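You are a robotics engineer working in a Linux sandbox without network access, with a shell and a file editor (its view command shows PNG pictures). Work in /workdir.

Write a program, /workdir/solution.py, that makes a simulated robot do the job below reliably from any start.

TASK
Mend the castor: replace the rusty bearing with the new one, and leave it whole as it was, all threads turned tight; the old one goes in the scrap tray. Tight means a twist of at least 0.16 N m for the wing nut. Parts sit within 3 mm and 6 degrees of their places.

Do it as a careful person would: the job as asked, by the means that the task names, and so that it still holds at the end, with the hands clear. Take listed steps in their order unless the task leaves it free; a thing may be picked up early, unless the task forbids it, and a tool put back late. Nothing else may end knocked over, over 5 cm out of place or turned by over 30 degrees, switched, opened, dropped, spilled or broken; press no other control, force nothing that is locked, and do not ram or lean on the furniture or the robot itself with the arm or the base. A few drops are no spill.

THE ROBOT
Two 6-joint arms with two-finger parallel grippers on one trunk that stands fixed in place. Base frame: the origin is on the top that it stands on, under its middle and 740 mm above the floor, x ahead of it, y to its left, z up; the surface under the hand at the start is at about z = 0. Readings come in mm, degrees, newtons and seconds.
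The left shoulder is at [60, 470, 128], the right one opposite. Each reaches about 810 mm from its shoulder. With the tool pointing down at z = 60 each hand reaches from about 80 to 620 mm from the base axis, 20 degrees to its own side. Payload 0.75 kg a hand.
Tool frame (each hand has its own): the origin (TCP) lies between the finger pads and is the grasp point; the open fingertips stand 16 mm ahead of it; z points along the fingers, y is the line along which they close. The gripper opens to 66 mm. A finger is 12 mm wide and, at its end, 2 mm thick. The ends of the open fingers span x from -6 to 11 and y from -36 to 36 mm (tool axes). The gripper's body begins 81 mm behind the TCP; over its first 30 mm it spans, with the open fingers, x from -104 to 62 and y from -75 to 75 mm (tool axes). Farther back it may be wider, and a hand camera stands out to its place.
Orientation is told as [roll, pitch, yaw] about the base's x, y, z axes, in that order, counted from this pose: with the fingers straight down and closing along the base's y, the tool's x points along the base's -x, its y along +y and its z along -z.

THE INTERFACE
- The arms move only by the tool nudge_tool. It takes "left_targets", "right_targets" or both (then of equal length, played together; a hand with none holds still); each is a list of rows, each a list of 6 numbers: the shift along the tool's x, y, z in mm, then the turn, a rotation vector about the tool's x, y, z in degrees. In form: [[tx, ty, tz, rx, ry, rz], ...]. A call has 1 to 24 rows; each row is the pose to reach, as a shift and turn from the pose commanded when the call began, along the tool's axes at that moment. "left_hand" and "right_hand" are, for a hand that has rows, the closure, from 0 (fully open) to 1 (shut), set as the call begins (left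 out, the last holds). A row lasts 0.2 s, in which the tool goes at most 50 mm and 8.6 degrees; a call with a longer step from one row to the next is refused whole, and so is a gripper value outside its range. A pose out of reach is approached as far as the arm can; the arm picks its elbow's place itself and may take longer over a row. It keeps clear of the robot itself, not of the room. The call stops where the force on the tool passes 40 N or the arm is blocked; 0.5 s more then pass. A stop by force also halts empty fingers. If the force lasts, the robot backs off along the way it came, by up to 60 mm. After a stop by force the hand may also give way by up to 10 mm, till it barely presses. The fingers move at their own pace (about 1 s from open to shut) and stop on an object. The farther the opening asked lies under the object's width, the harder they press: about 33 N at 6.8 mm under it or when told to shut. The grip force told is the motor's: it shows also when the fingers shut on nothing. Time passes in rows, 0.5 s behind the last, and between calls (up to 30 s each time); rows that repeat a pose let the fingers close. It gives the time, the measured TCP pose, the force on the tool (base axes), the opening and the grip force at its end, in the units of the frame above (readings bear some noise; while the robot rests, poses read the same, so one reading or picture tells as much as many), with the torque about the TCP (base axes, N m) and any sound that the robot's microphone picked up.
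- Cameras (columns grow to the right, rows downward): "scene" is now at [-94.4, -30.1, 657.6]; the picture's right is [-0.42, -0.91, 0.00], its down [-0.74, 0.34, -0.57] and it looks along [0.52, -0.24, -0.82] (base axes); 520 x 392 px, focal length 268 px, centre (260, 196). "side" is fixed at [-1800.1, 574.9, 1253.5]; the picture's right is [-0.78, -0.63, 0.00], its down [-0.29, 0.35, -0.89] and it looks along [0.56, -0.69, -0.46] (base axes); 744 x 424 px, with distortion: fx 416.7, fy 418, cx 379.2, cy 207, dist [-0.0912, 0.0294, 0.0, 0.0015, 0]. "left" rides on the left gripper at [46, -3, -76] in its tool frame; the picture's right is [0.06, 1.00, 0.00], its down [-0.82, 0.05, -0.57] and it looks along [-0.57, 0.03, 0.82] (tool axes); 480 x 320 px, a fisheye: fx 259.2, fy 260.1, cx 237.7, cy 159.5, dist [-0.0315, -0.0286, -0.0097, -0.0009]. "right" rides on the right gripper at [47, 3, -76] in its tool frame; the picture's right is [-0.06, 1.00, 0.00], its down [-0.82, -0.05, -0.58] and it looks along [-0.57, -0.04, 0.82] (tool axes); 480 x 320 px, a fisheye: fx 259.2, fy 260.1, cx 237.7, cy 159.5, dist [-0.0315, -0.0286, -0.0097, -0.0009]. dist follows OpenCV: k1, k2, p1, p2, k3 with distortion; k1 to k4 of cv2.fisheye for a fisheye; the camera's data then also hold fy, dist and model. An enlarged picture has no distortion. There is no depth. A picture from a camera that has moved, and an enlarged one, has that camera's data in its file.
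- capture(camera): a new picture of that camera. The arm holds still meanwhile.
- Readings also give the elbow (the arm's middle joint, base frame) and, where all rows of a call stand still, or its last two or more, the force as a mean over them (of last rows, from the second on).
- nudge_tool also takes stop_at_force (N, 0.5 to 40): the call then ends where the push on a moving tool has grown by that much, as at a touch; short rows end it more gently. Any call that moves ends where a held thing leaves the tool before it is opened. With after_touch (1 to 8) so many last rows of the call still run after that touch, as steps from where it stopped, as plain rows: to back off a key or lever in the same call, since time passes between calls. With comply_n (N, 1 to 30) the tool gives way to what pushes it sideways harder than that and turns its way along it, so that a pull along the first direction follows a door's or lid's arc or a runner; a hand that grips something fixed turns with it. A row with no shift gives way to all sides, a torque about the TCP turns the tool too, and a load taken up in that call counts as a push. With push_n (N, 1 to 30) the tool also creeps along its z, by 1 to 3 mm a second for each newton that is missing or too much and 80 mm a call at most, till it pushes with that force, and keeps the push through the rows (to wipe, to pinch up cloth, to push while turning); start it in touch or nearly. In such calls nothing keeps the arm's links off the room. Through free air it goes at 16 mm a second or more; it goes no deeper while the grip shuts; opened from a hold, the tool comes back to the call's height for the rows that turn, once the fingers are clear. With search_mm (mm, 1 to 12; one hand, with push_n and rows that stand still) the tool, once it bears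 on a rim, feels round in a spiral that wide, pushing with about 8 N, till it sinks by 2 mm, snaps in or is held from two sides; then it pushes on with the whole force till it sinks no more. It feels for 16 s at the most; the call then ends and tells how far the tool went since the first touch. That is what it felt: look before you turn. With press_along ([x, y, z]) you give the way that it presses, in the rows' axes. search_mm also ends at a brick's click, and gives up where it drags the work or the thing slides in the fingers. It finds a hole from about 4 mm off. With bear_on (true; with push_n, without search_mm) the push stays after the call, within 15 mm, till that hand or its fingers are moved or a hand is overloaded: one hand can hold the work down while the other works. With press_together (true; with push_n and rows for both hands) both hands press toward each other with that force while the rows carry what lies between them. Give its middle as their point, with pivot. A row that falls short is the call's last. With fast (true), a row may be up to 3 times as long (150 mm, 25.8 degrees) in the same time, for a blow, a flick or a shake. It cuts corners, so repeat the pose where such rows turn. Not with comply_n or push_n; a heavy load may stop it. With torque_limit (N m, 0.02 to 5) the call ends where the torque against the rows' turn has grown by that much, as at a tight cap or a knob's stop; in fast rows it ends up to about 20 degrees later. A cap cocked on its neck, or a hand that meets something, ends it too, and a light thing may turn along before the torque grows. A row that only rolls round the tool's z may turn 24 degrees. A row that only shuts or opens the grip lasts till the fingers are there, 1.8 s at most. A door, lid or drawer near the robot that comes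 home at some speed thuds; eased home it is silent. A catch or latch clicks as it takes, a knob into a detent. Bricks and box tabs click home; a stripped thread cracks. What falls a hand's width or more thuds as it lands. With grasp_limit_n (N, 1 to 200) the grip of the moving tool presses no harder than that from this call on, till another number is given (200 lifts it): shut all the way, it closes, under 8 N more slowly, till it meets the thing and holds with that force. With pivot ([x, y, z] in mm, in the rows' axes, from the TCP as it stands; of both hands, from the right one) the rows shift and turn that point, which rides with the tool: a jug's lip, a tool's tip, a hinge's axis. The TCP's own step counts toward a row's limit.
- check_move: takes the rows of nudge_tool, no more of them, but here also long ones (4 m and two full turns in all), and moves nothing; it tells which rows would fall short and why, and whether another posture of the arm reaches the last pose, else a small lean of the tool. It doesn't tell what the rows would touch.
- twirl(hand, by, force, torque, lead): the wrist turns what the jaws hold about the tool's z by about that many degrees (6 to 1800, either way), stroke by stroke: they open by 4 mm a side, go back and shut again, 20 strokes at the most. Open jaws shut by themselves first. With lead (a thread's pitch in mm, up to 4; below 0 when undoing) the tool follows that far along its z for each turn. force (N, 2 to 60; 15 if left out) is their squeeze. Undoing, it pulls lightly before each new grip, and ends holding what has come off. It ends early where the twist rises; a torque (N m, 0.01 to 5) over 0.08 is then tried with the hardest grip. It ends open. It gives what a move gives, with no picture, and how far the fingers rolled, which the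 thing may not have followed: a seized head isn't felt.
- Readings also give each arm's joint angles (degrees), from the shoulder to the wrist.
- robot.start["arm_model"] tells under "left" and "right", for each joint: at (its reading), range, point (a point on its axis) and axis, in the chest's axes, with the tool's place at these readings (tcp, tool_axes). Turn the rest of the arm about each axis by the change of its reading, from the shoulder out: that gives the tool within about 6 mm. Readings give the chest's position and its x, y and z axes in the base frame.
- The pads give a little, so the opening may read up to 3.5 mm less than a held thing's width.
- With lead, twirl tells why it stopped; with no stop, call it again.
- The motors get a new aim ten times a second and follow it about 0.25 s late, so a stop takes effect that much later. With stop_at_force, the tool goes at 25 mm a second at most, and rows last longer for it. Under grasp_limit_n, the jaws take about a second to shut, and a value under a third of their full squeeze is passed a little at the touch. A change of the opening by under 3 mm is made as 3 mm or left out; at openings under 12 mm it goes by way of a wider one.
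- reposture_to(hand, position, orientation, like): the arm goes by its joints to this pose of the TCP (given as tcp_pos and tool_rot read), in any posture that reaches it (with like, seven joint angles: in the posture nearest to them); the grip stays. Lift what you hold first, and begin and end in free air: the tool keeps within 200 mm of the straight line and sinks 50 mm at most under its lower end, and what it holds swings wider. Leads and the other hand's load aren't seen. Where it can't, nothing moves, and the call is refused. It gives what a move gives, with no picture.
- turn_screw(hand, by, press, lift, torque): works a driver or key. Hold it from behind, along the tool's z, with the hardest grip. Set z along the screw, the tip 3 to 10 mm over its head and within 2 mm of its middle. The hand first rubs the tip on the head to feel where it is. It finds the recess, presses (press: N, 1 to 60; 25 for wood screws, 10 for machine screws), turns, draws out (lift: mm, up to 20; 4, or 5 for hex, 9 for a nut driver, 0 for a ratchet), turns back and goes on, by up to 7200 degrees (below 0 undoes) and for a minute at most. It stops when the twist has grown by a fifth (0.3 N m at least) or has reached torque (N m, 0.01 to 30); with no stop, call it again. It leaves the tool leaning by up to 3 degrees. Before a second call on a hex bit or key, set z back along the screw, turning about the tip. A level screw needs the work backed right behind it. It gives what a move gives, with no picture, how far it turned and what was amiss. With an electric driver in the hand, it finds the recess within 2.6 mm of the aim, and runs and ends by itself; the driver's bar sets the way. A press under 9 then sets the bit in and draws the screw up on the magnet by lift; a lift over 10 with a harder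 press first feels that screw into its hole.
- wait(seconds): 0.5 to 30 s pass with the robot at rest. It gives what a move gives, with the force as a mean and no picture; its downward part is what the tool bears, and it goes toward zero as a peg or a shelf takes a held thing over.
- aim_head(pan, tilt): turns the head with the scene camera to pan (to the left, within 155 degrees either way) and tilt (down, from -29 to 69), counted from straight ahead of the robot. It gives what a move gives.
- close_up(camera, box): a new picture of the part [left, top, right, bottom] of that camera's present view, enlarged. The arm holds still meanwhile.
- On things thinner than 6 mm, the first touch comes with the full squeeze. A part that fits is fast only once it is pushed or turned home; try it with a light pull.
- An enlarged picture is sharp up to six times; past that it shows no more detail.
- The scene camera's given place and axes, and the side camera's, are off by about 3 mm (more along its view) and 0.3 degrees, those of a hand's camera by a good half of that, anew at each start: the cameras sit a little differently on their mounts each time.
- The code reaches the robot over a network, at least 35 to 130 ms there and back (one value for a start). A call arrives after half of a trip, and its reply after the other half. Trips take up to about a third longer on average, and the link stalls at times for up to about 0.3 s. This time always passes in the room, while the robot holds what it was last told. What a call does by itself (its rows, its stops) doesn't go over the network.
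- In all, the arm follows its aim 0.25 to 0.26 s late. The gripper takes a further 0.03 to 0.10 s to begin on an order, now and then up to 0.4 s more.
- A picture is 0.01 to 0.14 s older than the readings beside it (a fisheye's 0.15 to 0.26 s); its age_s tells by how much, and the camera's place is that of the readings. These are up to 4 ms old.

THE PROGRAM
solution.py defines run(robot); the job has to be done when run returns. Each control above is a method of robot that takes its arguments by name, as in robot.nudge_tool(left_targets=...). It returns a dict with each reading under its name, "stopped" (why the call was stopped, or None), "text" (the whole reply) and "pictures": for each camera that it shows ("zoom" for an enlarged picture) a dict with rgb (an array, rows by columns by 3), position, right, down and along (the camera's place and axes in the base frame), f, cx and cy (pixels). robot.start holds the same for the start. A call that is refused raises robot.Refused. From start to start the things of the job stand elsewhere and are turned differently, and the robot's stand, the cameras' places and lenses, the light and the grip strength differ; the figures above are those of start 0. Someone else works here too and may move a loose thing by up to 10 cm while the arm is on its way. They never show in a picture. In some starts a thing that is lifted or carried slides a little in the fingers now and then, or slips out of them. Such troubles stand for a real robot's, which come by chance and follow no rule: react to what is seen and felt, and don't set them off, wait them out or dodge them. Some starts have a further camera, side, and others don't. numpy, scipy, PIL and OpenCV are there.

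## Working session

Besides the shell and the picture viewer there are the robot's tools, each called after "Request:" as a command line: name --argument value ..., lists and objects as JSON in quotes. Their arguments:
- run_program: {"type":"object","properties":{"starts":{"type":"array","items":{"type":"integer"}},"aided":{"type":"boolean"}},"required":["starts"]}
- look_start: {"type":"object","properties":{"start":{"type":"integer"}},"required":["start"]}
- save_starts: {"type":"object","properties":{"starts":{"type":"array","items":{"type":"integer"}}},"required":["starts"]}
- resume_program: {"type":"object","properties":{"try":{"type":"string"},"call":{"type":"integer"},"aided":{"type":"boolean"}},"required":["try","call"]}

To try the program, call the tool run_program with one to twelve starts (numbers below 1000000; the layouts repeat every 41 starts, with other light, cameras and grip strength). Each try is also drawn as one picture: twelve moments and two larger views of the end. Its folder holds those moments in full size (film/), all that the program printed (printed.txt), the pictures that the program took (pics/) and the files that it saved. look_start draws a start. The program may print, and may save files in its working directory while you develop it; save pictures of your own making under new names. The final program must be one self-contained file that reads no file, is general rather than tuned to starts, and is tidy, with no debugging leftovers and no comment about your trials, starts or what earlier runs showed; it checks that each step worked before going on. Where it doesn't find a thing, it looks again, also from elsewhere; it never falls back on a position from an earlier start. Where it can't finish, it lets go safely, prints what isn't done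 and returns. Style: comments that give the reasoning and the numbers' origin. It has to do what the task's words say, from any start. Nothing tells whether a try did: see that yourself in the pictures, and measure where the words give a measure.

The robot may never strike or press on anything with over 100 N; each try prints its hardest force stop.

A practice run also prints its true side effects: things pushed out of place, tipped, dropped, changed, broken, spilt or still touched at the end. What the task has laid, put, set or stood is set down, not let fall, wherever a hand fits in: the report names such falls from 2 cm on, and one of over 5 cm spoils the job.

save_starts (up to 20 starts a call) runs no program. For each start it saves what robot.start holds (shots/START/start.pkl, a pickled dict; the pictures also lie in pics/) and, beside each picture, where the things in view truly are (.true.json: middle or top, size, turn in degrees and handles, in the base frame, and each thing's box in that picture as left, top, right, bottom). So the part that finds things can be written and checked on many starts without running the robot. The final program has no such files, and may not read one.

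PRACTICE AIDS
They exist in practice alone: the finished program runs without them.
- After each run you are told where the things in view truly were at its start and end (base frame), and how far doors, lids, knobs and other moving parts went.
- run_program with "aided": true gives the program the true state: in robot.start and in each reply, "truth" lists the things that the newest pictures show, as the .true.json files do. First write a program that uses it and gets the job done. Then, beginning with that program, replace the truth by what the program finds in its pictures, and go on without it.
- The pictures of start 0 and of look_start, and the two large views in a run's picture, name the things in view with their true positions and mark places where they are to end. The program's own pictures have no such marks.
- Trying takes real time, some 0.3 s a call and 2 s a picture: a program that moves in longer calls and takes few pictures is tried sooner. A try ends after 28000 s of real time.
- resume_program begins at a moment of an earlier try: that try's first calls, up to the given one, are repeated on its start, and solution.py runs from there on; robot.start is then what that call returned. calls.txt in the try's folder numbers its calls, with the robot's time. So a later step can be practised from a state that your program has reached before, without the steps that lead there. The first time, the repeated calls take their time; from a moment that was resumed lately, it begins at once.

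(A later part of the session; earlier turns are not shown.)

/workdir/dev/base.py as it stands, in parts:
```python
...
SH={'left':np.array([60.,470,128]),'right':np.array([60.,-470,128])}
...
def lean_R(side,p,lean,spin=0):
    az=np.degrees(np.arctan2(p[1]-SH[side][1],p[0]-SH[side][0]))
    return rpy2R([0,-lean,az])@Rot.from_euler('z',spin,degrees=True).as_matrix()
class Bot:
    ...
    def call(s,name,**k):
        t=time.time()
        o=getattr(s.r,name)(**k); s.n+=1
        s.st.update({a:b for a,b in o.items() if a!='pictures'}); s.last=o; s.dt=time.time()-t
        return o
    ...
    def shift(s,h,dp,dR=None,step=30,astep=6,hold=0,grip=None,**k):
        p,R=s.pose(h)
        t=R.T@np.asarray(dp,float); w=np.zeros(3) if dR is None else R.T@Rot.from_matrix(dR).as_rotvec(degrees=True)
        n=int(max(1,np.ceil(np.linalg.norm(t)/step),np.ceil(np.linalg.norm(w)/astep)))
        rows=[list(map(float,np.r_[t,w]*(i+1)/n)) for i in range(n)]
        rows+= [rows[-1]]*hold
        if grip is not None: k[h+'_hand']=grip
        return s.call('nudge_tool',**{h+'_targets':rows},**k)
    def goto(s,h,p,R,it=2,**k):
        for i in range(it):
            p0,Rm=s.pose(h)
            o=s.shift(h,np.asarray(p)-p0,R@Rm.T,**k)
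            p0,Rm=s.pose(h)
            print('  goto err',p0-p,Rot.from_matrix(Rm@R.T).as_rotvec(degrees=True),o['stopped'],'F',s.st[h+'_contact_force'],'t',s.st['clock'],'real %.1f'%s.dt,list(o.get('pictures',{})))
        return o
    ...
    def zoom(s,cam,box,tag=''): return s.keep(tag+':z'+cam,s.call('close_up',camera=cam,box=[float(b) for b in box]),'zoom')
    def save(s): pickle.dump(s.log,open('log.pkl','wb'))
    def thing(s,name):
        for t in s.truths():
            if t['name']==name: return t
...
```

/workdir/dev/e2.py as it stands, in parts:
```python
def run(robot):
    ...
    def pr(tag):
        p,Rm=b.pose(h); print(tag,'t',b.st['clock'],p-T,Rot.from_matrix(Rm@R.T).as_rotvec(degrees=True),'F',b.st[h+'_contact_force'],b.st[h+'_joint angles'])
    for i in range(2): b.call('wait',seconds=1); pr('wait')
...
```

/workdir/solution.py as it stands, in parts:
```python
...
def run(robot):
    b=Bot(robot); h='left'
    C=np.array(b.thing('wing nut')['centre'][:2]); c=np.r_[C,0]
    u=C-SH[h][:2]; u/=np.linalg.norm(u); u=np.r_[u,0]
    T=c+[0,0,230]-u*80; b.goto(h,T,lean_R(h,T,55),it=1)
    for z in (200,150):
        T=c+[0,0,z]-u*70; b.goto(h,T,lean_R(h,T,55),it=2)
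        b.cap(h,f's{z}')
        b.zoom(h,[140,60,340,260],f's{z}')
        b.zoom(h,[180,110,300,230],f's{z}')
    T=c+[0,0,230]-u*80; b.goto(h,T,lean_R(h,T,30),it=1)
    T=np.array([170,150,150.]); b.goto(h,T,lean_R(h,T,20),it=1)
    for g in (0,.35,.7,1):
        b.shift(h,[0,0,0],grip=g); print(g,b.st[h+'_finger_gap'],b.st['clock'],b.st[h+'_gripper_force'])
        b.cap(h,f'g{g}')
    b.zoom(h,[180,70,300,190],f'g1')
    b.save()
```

View /tmp/a.png

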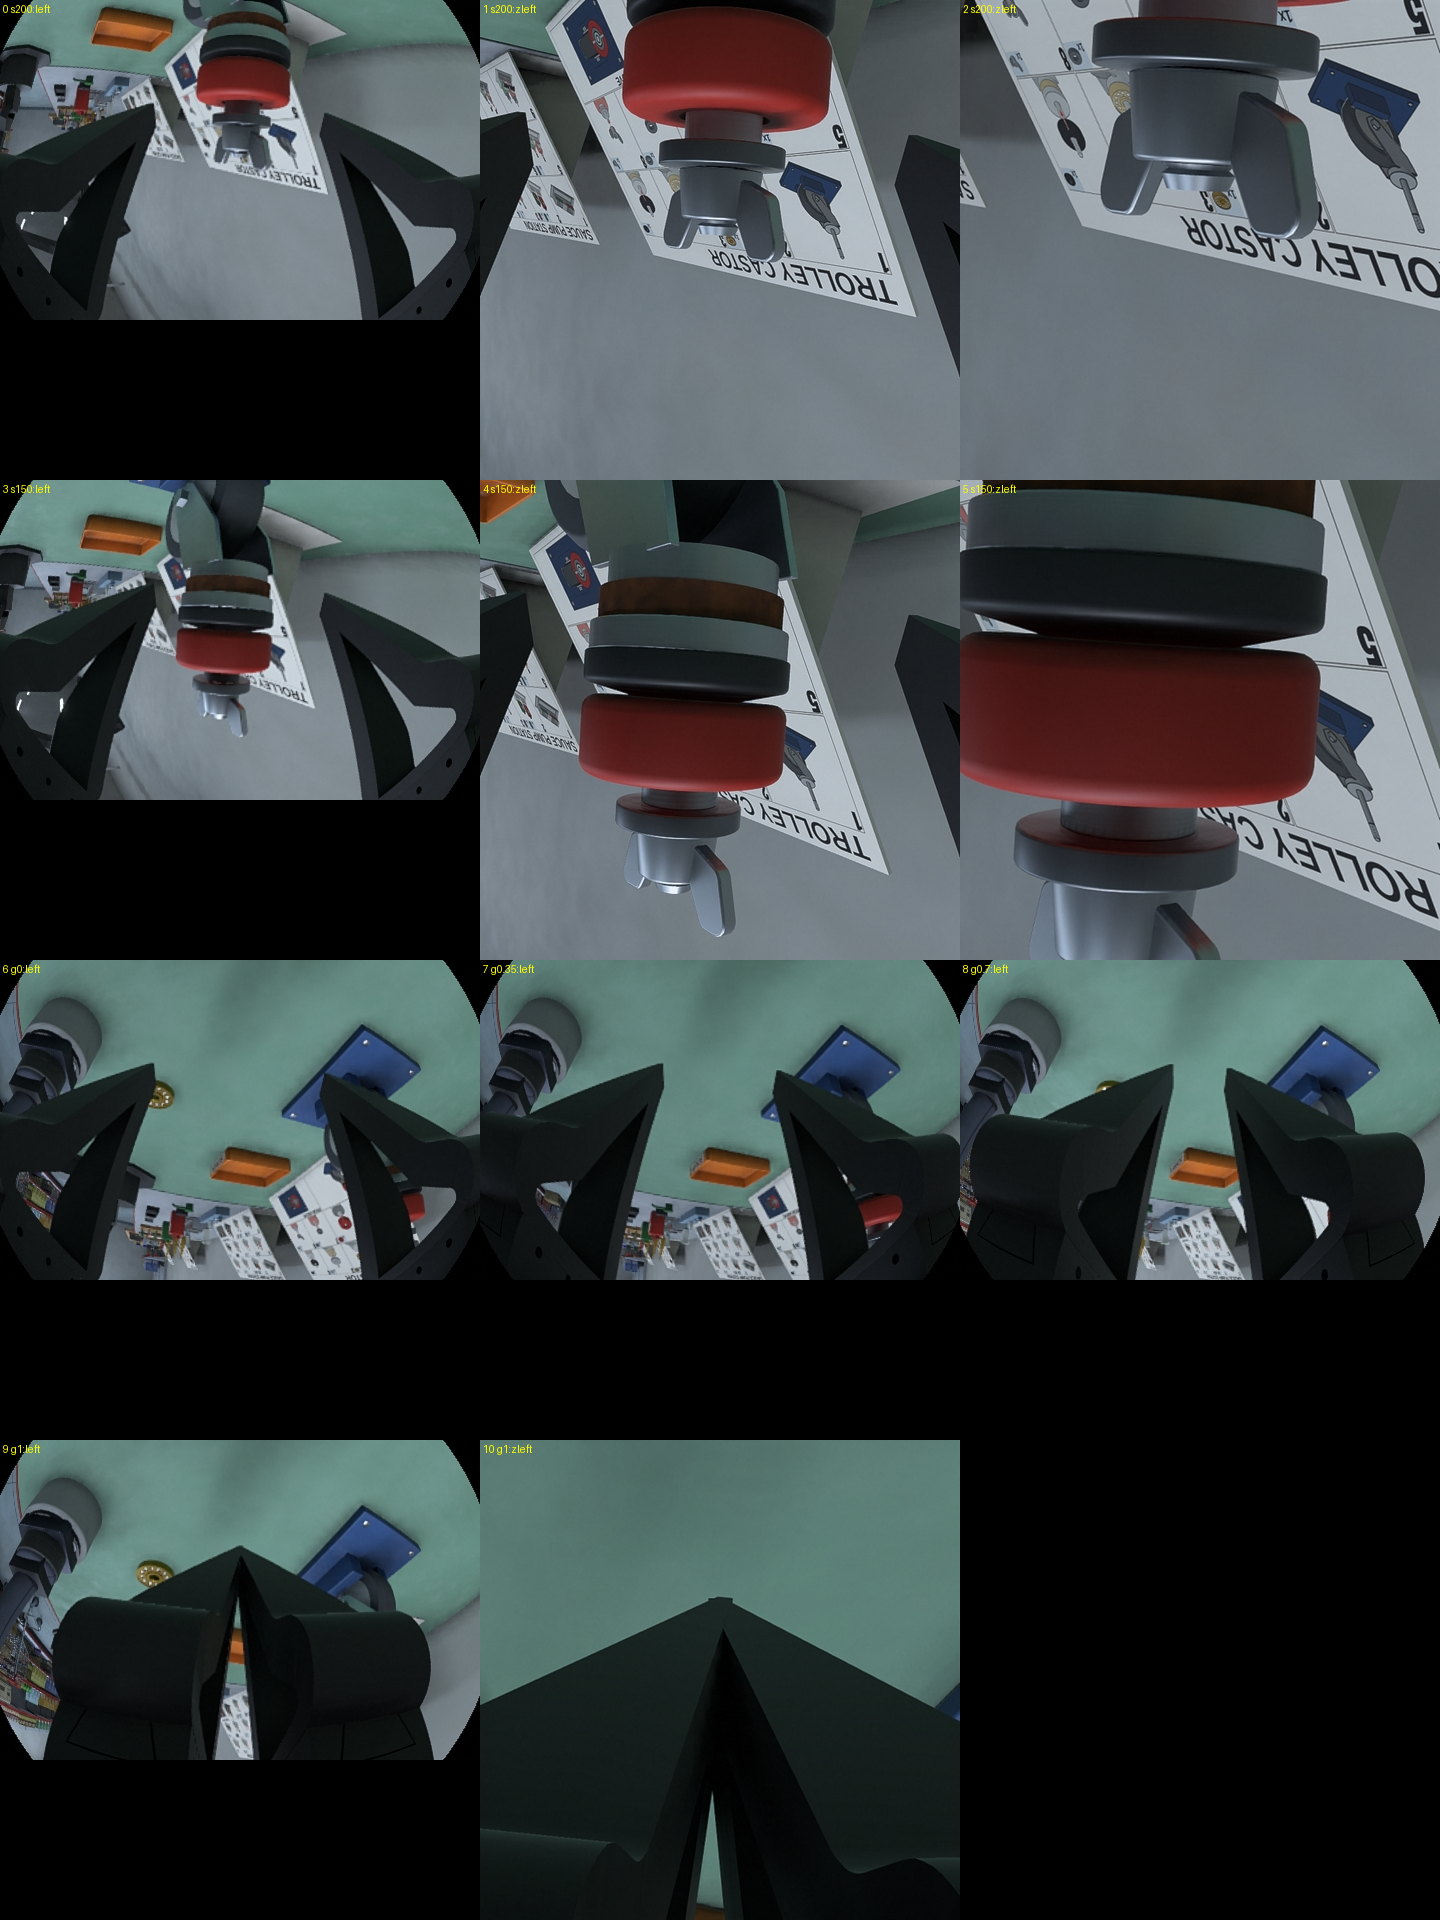

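```bash
cd /workdir/dev; cat > vis.py <<'E'
import numpy as np, cv2
from scipy.spatial.transform import Rotation as Rot
from scipy import ndimage as ndi
UP=np.array([0.,0,1])
def unit(v): v=np.asarray(v,float); return v/np.linalg.norm(v,axis=-1,keepdims=True)
def rot(w): return Rot.from_rotvec(w,degrees=True).as_matrix()
def rotvec(R): return Rot.from_matrix(R).as_rotvec(degrees=True)
class View:
    def __init__(s,pic):
        s.rgb=np.asarray(pic['rgb']); s.h,s.w=s.rgb.shape[:2]
        s.p=np.array(pic['position'],float)
        u,_,vt=np.linalg.svd(np.array([pic['right'],pic['down'],pic['along']],float).T); s.R=u@vt
        s.f=np.array([pic['f'],pic.get('fy',pic['f'])],float); s.c=np.array([pic['cx'],pic['cy']],float)-.5
        s.k=np.array(pic['dist'],float) if pic.get('model')=='fisheye' else None
        s._g={}
    def project(s,P):
        q=(np.asarray(P,float)-s.p)@s.R
        if s.k is None: return q[...,:2]/np.maximum(q[...,2:],1e-3)*s.f+s.c
        r=np.maximum(np.hypot(q[...,0],q[...,1]),1e-9); t=np.minimum(np.arctan2(r,q[...,2]),1.2)
        d=t*(1+sum(k*t**(2*i+2) for i,k in enumerate(s.k)))
        return q[...,:2]*(d/r)[...,None]*s.f+s.c
    def ray(s,uv):
        m=(np.asarray(uv,float)-s.c)/s.f
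        if s.k is None: q=np.concatenate([m,np.ones_like(m[...,:1])],-1)
        else:
            d=np.maximum(np.linalg.norm(m,axis=-1,keepdims=True),1e-9); t=d.copy()
            for _ in range(12): t=np.minimum(d/(1+sum(k*t**(2*i+2) for i,k in enumerate(s.k))),1.2)
            q=np.concatenate([m/d*np.sin(t),np.cos(t)],-1)
        return unit(q)@s.R.T
    def on_plane(s,uv,z):
        d=s.ray(uv); return s.p+d*((z-s.p[2])/np.minimum(d[...,2],-1e-3))[...,None]
    def grad(s,sigma):
        if sigma not in s._g:
            im=np.sqrt(s.rgb.astype(np.float32)/255+.02)
            im=cv2.GaussianBlur(im,(0,0),sigma)
            s._g[sigma]=(cv2.Sobel(im,-1,1,0,ksize=1)*.5*sigma,cv2.Sobel(im,-1,0,1,ksize=1)*.5*sigma)
        return s._g[sigma]
    def sample(s,im,uv):
        uv=np.asarray(uv,np.float32)
        return cv2.remap(im,uv[...,0],uv[...,1],cv2.INTER_LINEAR,borderMode=cv2.BORDER_CONSTANT)

def corner(r,z,rad,sr,sz,n=3):
    a=np.linspace(0,np.pi/2,n+1)
    pts=[(r-sr*rad+sr*rad*np.sin(t),z-sz*rad+sz*rad*np.cos(t)) for t in a]
    return pts
def lathe_edges(prof,eye,step):
    """prof: closed counter-clockwise outline in (r,z)."""
    A=np.asarray(prof,float); B=np.roll(A,-1,0); D=B-A; N=unit(np.c_[D[:,1],-D[:,0]])
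    er=np.hypot(eye[0],eye[1]); ea=np.arctan2(eye[1],eye[0]); P=[];T=[];K=[]
    for i,(r,z) in enumerate(A):
        if r>0:
            n=max(12,int(2*np.pi*r/step)); t=np.arange(n)*2*np.pi/n; c=np.cos(t)
            f=[m[0]*(er*c-r)+m[1]*(eye[2]-z)>0 for m in (N[i-1],N[i])]
            convex=D[i-1,0]*D[i,1]-D[i-1,1]*D[i,0]>0
            sil=(f[0]!=f[1])&convex; keep=sil|(f[0]&f[1]&(N[i-1]@N[i]<.8))
            t=t[keep]+ea
            P.append(np.c_[r*np.cos(t),r*np.sin(t),z+0*t]); T.append(np.c_[-np.sin(t),np.cos(t),0*t]); K.append(sil[keep])
        if abs(N[i,0])>1e-3 and r+B[i,0]>0 and N[i,0]>0:
            c=(r-N[i,1]*(eye[2]-z)/N[i,0])/max(er,1e-6)
            if abs(c)<1:
                n=int(np.hypot(*D[i])/step+.5); q=A[i]+D[i]*((np.arange(n)+.5)/max(n,1))[:,None]
                for t in (ea+np.arccos(c),ea-np.arccos(c)):
                    P.append(np.c_[q[:,0]*np.cos(t),q[:,0]*np.sin(t),q[:,1]])
                    T.append(np.tile(unit([D[i,0]*np.cos(t),D[i,0]*np.sin(t),D[i,1]]),(n,1))); K.append(np.ones(n,bool))
    return np.vstack(P),np.vstack(T),np.concatenate(K)
def lathe_hides(prof,P,eye,margin=-.25):
    G=.2; A=np.asarray(prof,float); z0=A[:,1].min()-4
    im=np.zeros((int((A[:,1].max()+4-z0)/G)+1,int((A[:,0].max()+4)/G)+1),np.uint8)
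    Am=np.where(A[:,:1]==0,A-[5,0],A)
    cv2.fillPoly(im,[np.round((Am-[0,z0])/G*16).astype(np.int32)],1,shift=4)
    k=np.ones((2*int(round(abs(margin)/G))+1,)*2,np.uint8)
    im=cv2.erode(im,k) if margin<0 else cv2.dilate(im,k)
    d=unit(eye-P); s=np.r_[np.arange(.5,10,.5),np.arange(10,130,1.)]
    Q=P[:,None]+d[:,None]*s[:,None]
    i=np.clip(np.round((Q[...,2]-z0)/G).astype(int),0,im.shape[0]-1); j=np.clip(np.round(np.hypot(Q[...,0],Q[...,1])/G).astype(int),0,im.shape[1]-1)
    return im[i,j].any(1)
def ring(ri,ro,z0,z1): return [(ri,z0),(ro,z0),(ro,z1),(ri,z1)]
def model_edges(profs,eye,step):
    E=[lathe_edges(p,eye,step) for p in profs]
    P,T,K=[np.concatenate(x) for x in zip(*E)]
    ok=np.ones(len(P),bool)
    for p in profs: ok&=~lathe_hides(p,P,eye)
    return P[ok],T[ok],K[ok]
def fit(v,edges,p,R,sp,sa,pivot=None,step=1.5,seed=0):
    """edges(eye)->P,T,W in the body frame."""
    rng=np.random.default_rng(seed); p=np.array(p,float); R=R.copy()
    pivot=np.zeros(3) if pivot is None else np.asarray(pivot,float)
    S0=np.r_[np.broadcast_to(sp,3),np.broadcast_to(sa,3)].astype(float)+1e-4; x=np.zeros(6)
    def lin():
        P,T,W=edges(R.T@(v.p-p)); Pw=P@R.T+p; c=p+R@pivot
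        u=v.project(Pw); t=unit(v.project(Pw+.05*T@R.T)-u+1e-9); n=np.c_[-t[:,1],t[:,0]]
        Jp=np.stack([((v.project(Pw+.05*e)-u)*n).sum(1)/.05 for e in np.eye(3)],1)
        J=np.c_[Jp,np.cross(Pw-c,Jp)*np.pi/180]
        ok=(u>3).all(1)&(u<[v.w-4,v.h-4]).all(1)
        return u[ok],n[ok],J[ok],W[ok].astype(float)
    def profile(u,n,L,sigma):
        s=np.arange(-L,L+.01,.5); uv=u[:,None]+n[:,None]*s[:,None]; t=np.c_[n[:,1],-n[:,0]]
        gx,gy=v.grad(sigma); a=b=0
        for o in (-1.5,0,1.5):
            q=uv+o*sigma*t[:,None]; X,Y=v.sample(gx,q),v.sample(gy,q)
            a=a+X*n[:,None,:1]+Y*n[:,None,1:]; b=b+X*t[:,None,:1]+Y*t[:,None,1:]
        return s,np.maximum(np.linalg.norm(a,axis=2)-1.5*np.linalg.norm(b,axis=2),0)/3
    def apply(d):
        nonlocal p,R,x
        c=p+R@pivot; R=rot(d[3:])@R; p=c+d[:3]-R@pivot; x=x+d
    S=np.diag(S0)
    for sigma in (2.,1.4):
        u,n,J,W=lin()
        if len(u)<20: return None
        L=int(np.clip(3*np.sqrt(((J@S)**2).sum(1)).max()+4,6,90)); s,g=profile(u,n,L,sigma); g=g/(g+.015)
        g=(g-ndi.uniform_filter1d(g,41,axis=1,mode='nearest')*.7)*W[:,None]/W.sum()
        best=np.zeros(6); idx=np.arange(len(u))
        pool=np.zeros((1,6))
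        for scale,cnt in ((1,6000),(.4,3000),(.2,2000),(.08,1500)):
            D=np.vstack([pool,pool[rng.integers(len(pool),size=cnt)]+rng.normal(size=(cnt,6))@S.T*scale])
            k=np.clip(np.round((D@J.T+L)*2).astype(int),0,len(s)-1)
            sc=g[idx,k].sum(1)-.004*(((x+D)/S0)**2).sum(1)
            pool=D[np.argsort(-sc)[:max(3,int(60*scale))]]
        apply(pool[0])
        S=np.linalg.cholesky(np.linalg.inv(np.diag(4/S0**2)+J.T@J/len(u)/9))
    for it,L in enumerate((4,3,2.5,2.5)):
        u,n,J,W=lin()
        if len(u)<20: return None
        s,g=profile(u,n,L+.5,1.)
        peak=(g[:,1:-1]>=g[:,:-2])&(g[:,1:-1]>g[:,2:])
        val=np.where(peak,g[:,1:-1]/(g[:,1:-1]+.02)*np.exp(-.5*(s[1:-1]/L*1.3)**2),0); k=val.argmax(1)+1; i=np.arange(len(u))
        a,b,c=g[i,k-1],g[i,k],g[i,k+1]; r=s[k]+.25*(a-c)/np.minimum(a-2*b+c,-1e-9)
        w0=np.where(val.max(1)>0,np.clip(b/.012-.25,0,1),0); r=np.where(w0>0,r,0); d=np.zeros(6)
        for _ in range(5):
            w=W*w0/(1+((r-J@d)/.9)**2)**2*min(1,60/len(u))
            H=J.T@(J*w[:,None])+np.diag(1/S0**2); d=np.linalg.solve(H,J.T@(w*r)-x/S0**2)
        apply(d)
    good=(w0>.3)&(abs(r-J@d)<1.5)
    return dict(p=p,R=R,x=x,q=float((W*good).sum()/W.sum()),sd=np.sqrt(np.diag(np.linalg.inv(H))),u=u+n*(J@d)[:,None],good=good,n=len(u))
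def draw(v,res,k=2,tag=''):
    im=cv2.resize(v.rgb,None,fx=k,fy=k,interpolation=cv2.INTER_CUBIC)
    for r in res if isinstance(res,list) else [res]:
      if r:
        for (x,y),g in zip(r['u'],r['good']): cv2.circle(im,(int((x+.5)*k),int((y+.5)*k)),1,(0,255,0) if g else (255,0,255),-1)
    cv2.putText(im,tag,(3,14),0,.5,(255,255,0),1)
    return im
def sheet(ims,n,f='/tmp/a.png'):
    w=max(i.shape[1] for i in ims);h=max(i.shape[0] for i in ims)
    M=np.zeros((h*((len(ims)+n-1)//n),w*n,3),np.uint8)
    for k,i in enumerate(ims): M[h*(k//n):h*(k//n)+i.shape[0],w*(k%n):w*(k%n)+i.shape[1]]=i
    cv2.imwrite(f,M[...,::-1])
E
cat > v1.py <<'E'
from vis import *
import pickle,time
np.set_printoptions(precision=2,suppress=True,linewidth=160)
bumper=[(12.5,157)]+corner(29,157,3.5,1,-1)+corner(29,179,3.5,1,1)[::-1]+[(16,179),(12.5,177)]
M=[ring(0,26,119,128),ring(7,26,128,137),ring(7,28,137,145),[(7,145),(29,145),(29,151.5),(27.5,153),(12,157),(7,157)],bumper,ring(7,11,157,187),ring(7,17,187,193),[(5.3,193.5),(11.5,193.5),(9.5,209),(5.3,209)],ring(0,5,128,213)]
def edges(eye):
    P,T,K=model_edges(M,eye,1.5); return P,T,np.where(K,1,.5)
ims=[]
for run,ids in (('007',[1,4]),('005',[7,13])):
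  L=pickle.load(open(f'../runs/{run}_start1/log.pkl','rb'))
  for i in ids:
    v=View(L[i]['pic']); t=time.time()
    rgb=v.rgb.astype(float); m=(rgb[...,0]>1.8*rgb[...,1])&(rgb[...,0]>1.7*rgb[...,2])&(rgb[...,2]>.7*rgb[...,1])
    lab,n=ndi.label(m); k=np.argmax(np.bincount(lab.ravel())[1:])+1; c=ndi.center_of_mass(lab==k)[::-1]
    B=np.array([350,70,168.]); d=v.ray(c); Q=v.p+d*np.linalg.norm(B-v.p)
    r=fit(v,edges,Q-[0,0,168],np.eye(3),4,[3,3,0],pivot=[0,0,168])
    r=fit(v,edges,r['p'],r['R'],2,[2,2,0],pivot=[0,0,168])
    E=r['R'].T; tcp=np.array(L[i]['st']['left_tcp_pos']); true=E@(tcp-r['p'])+[350,70,0]
    print(L[i]['tag'],'q',round(r['q'],2),'dTCP',true-tcp,'rot',rotvec(E),r['sd'],time.time()-t)
    ims.append(draw(v,r))
sheet(ims,2)
E
python3 v1.py
```

```text
s200:zleft q 0.72 dTCP [-1.6  -0.61  4.07] rot [-2.43 -0.9  -0.01] [0.26 0.3  0.11 0.27 0.26 0.  ] 0.9187002182006836
s150:zleft q 0.73 dTCP [4.8  3.62 4.03] rot [-2.41 -0.69  0.  ] [0.22 0.29 0.08 0.28 0.26 0.  ] 1.0798203945159912
l30_200:zleft q 0.69 dTCP [-5.37 -4.8  -0.14] rot [-3.1  -0.76  0.01] [0.25 0.28 0.28 0.39 0.36 0.  ] 1.0019030570983887
l0_245:zleft q 0.63 dTCP [-5.39 -4.73 -4.  ] rot [-3.9   0.76 -0.01] [0.14 0.12 0.36 0.31 0.26 0.  ] 0.8439500331878662
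```

View /tmp/a.png

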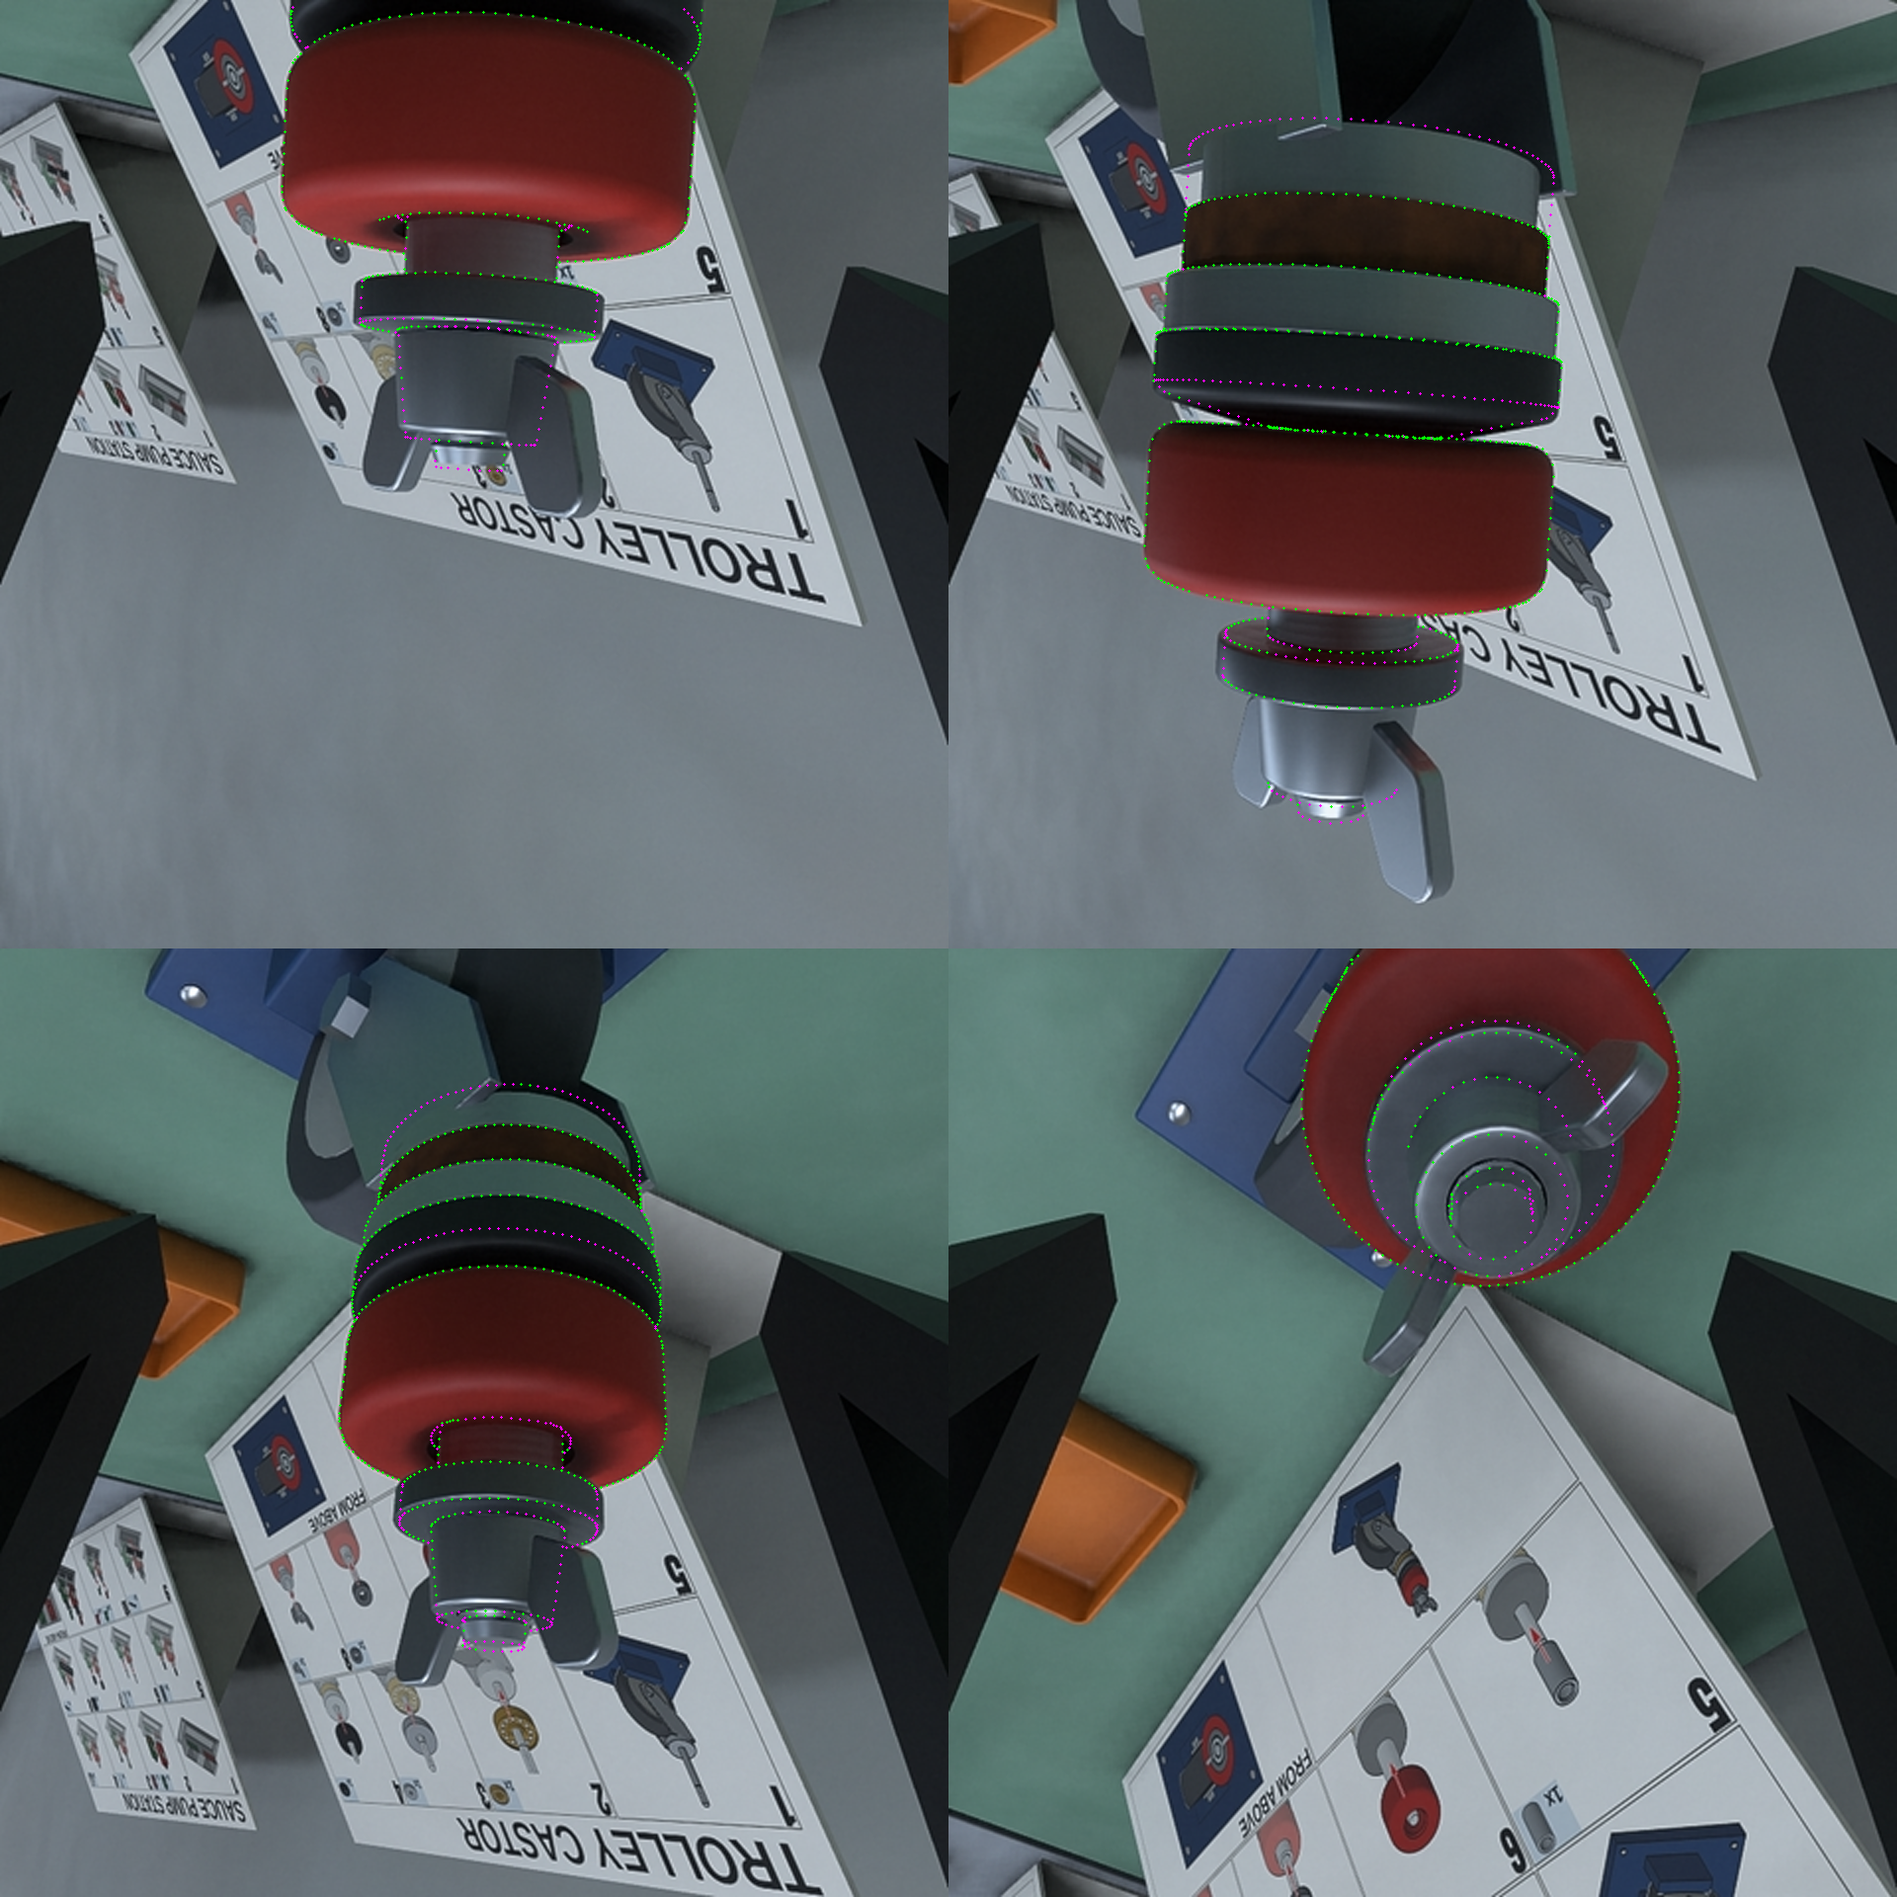

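```bash
cd /workdir/dev; cat > e4.py <<'E'
def run(robot):
    b=Bot(robot); C=np.array(b.thing('wing nut')['centre'][:2]); c=np.r_[C,0]
    h='left' if C[1]>0 else 'right'
    u=C-SH[h][:2]; u/=np.linalg.norm(u); u=np.r_[u,0]; t=np.cross([0,0,1],u)
    T=c+[0,0,260]-u*70; b.goto(h,T,lean_R(h,T,20),it=1)
    T=c+[0,0,200]-u*55; b.goto(h,T,lean_R(h,T,20),it=2)
    def snap(tag): b.zoom(h,[120,20,360,260],tag)
    snap('0')
    for nm,d,seq in (('t',t,[4]*5+[-4]*9+[4]*6+[-25,25,-10,10,-8]),('u',u,[-5]*4+[5]*5+[-5]),('z',np.array([0,0,1.]),[5]*4+[-5]*5)):
        for k in seq:
            b.shift(h,d*k); snap(f'{nm}{k}')
    b.call('wait',seconds=5); snap('wait')
    b.save()
E
cat base.py e4.py > ../solution.py
cat > v2.py <<'E'
from vis import *
import pickle,time,sys
np.set_printoptions(precision=1,suppress=True,linewidth=160)
bumper=[(12.5,157)]+corner(29,157,3.5,1,-1)+corner(29,179,3.5,1,1)[::-1]+[(16,179),(12.5,177)]
M=[ring(0,24,119,128),ring(7,26,128,137),ring(7,28,137,145),[(7,145),(29,145),(29,151),(28.7,152.2),(27.5,153),(14,157),(7,157)],bumper,ring(7,11,157,187),ring(7,18,187,193),[(6.3,193.5),(11.7,193.5),(9.8,208),(6.3,208)],ring(0,5.5,128,212)]
def edges(eye):
    P,T,K=model_edges(M,eye,2); return P,T,np.where(K,1,.5)
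L=pickle.load(open(sys.argv[1]+'/log.pkl','rb'))
C=np.r_[[t for t in L[0]['st']['truth'] if t['name']=='wing nut'][0]['centre'][:2],0]
h='left' if C[1]>0 else 'right'
u=unit((C-[60,470 if h=='left' else -470,0])); F=np.array([u,np.cross(UP,u),UP]); R=np.eye(3)
for e in L:
    v=View(e['pic'])
    rgb=v.rgb.astype(float); m=(rgb[...,0]>1.8*rgb[...,1])&(rgb[...,0]>1.7*rgb[...,2])&(rgb[...,2]>.7*rgb[...,1])
    lab,n=ndi.label(m); k=np.argmax(np.bincount(lab.ravel())[1:])+1; c=ndi.center_of_mass(lab==k)[::-1]
    B=C+[0,0,168.]; d=v.ray(c); Q=v.p+d*np.linalg.norm(B-v.p)
    r=fit(v,edges,Q-R@[0,0,168],R,4,[3,3,0],pivot=[0,0,168])
    r=fit(v,edges,r['p'],r['R'],2,[2,2,0],pivot=[0,0,168]); R=r['R']
    E=r['R'].T; tcp=np.array(e['st'][h+'_tcp_pos']); true=E@(tcp-r['p'])+C
    print(e['tag'][:-6].ljust(5),'q %.2f'%r['q'],'read',F@(tcp-C),'true',F@(true-C),'d',F@(true-tcp),'rot',(F@rotvec(E))[:2],np.array(e['st'][h+'_joint angles'])[[0,1,3,4,5,6]])
E
```

```text
(no output)
```

Request:
run_program --starts '[1,0]' --aided true

```text
start 1: the program ran to its end; ended at 52 s after 94 calls; force stops 0; side effects: none; picture: runs/008_start1/film.png
truly, at the start (base frame, mm): new bearing middle [126.0, -77.0, 5.0], turned 18.0 degrees; top race middle [350.0, 70.0, 141.0], turned -90.0 degrees; dust cover middle [350.0, 70.0, 151.0], turned -90.0 degrees; steel sleeve middle [350.0, 70.0, 172.0], turned -90.0 degrees; red bumper middle [350.0, 70.0, 168.0], turned -90.0 degrees; thick washer middle [350.0, 70.0, 190.0], turned -90.0 degrees; wing nut middle [350.0, 70.0, 206.0], turned -90.0 degrees; rusty bearing middle [350.0, 70.0, 133.0], turned -90.0 degrees; castor scrap top [330.0, -230.0, 4.0], turned -90.0 degrees; letter o tile middle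 [320.0, 515.0, 29.0], turned -90.0 degrees; rupee tile middle [235.0, 515.0, 29.0], turned -90.0 degrees; figure nine tile middle [320.0, 585.0, 29.0], turned -90.0 degrees; letter y tile middle [235.0, 585.0, 29.0], turned -90.0 degrees; figure one tile middle [405.0, 585.0, 29.0], turned -90.0 degrees; tile stand middle [320.0, 585.0, 8.0], turned -90.0 degrees; letter i tile middle [320.0, 655.0, 29.0], turned -90.0 degrees
truly, at the end (base frame, mm): new bearing middle [126.0, -77.0, 5.0], turned 18.0 degrees; top race middle [350.0, 70.0, 141.0], turned -90.0 degrees; dust cover middle [350.0, 70.0, 151.0], turned -90.0 degrees; steel sleeve middle [350.0, 70.0, 172.0], turned -90.0 degrees; red bumper middle [350.0, 70.0, 168.0], turned -90.0 degrees; thick washer middle [350.0, 70.0, 190.0], turned -90.0 degrees; wing nut middle [350.0, 70.0, 206.0], turned -90.0 degrees; rusty bearing middle [350.0, 70.0, 133.0], turned -90.0 degrees; castor scrap top [330.0, -230.0, 4.0], turned -90.0 degrees; green pump head middle [277.0, -660.0, 14.0], turned -90.0 degrees; scrap tray middle [330.0, -230.0, 14.0], turned -90.0 degrees; pump spring middle [410.0, -705.0, 34.0], turned -90.0 degrees; screw collar middle [290.0, -745.0, 14.0], turned -90.0 degrees; leaflet middle [551.0, -216.0, 133.0], turned -82.0 degrees; draining block middle [410.0, -735.0, 20.0], turned -90.0 degrees; pump plunger middle [410.0, -760.0, 41.0], turned -90.0 degrees
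  goto err [-1.2  3.3 -5.4] [1.2 0.3 0.5] None F [-5.5, 6.9, -4.9] t 3.0 real 1.8 []
  goto err [ 1.6 -3.9  7.2] [-0.5 -0.8 -0.4] None F [0.4, -1.7, 3.9] t 4.0 real 0.6 []
  goto err [-0.8 -1.8  0.1] [-0.  -0.1 -0.3] None F [-0.1, -2.0, 3.4] t 4.8 real 0.5 []

start 0: the program ran to its end; ended at 48 s after 94 calls; force stops 0; side effects: none; picture: runs/008_start0/film.png
truly, at the start (base frame, mm): new bearing middle [234.0, -193.0, 5.0], turned 34.0 degrees; top race middle [300.0, -30.0, 141.0], turned -90.0 degrees; dust cover middle [300.0, -30.0, 151.0], turned -90.0 degrees; steel sleeve middle [300.0, -30.0, 172.0], turned -90.0 degrees; red bumper middle [300.0, -30.0, 168.0], turned -90.0 degrees; thick washer middle [300.0, -30.0, 190.0], turned -90.0 degrees; wing nut middle [300.0, -30.0, 206.0], turned -90.0 degrees; rusty bearing middle [300.0, -30.0, 133.0], turned -90.0 degrees; castor scrap top [280.0, -330.0, 4.0], turned -90.0 degrees; figure nine tile middle [270.0, 485.0, 29.0], turned -90.0 degrees; figure one tile middle [355.0, 485.0, 29.0], turned -90.0 degrees; letter o tile middle [270.0, 415.0, 29.0], turned -90.0 degrees; letter i tile middle [270.0, 555.0, 29.0], turned -90.0 degrees; letter y tile middle [185.0, 485.0, 29.0], turned -90.0 degrees; tile stand middle [270.0, 485.0, 8.0], turned -90.0 degrees; rupee tile middle [185.0, 415.0, 29.0], turned -90.0 degrees
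truly, at the end (base frame, mm): new bearing middle [234.0, -193.0, 5.0], turned 34.0 degrees; top race middle [300.0, -30.0, 141.0], turned -90.0 degrees; dust cover middle [300.0, -30.0, 151.0], turned -90.0 degrees; steel sleeve middle [300.0, -30.0, 172.0], turned -90.0 degrees; red bumper middle [300.0, -30.0, 168.0], turned -90.0 degrees; thick washer middle [300.0, -30.0, 190.0], turned -90.0 degrees; wing nut middle [300.0, -30.0, 206.0], turned -90.0 degrees; rusty bearing middle [300.0, -30.0, 133.0], turned -90.0 degrees; castor scrap top [280.0, -330.0, 4.0], turned -90.0 degrees; scrap tray middle [280.0, -330.0, 14.0], turned -90.0 degrees; figure nine tile middle [270.0, 485.0, 29.0], turned -90.0 degrees; figure one tile middle [355.0, 485.0, 29.0], turned -90.0 degrees; letter o tile middle [270.0, 415.0, 29.0], turned -90.0 degrees; letter i tile middle [270.0, 555.0, 29.0], turned -90.0 degrees; letter y tile middle [185.0, 485.0, 29.0], turned -90.0 degrees; tile stand middle [270.0, 485.0, 8.0], turned -90.0 degrees
  goto err [ 2.4 -2.1  2.7] [-0.2 -0.2 -0.5] None F [0.0, 0.0, 3.0] t 2.8 real 1.5 []
  goto err [-1.   1.5  0.5] [ 0.1 -0.4  0.2] None F [1.2, 0.5, 4.4] t 4.0 real 0.6 []
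  goto err [-2.5  1.9 -1.5] [0.2 0.1 0.2] None F [-1.2, -0.6, 1.8] t 4.9 real 0.5 []
```

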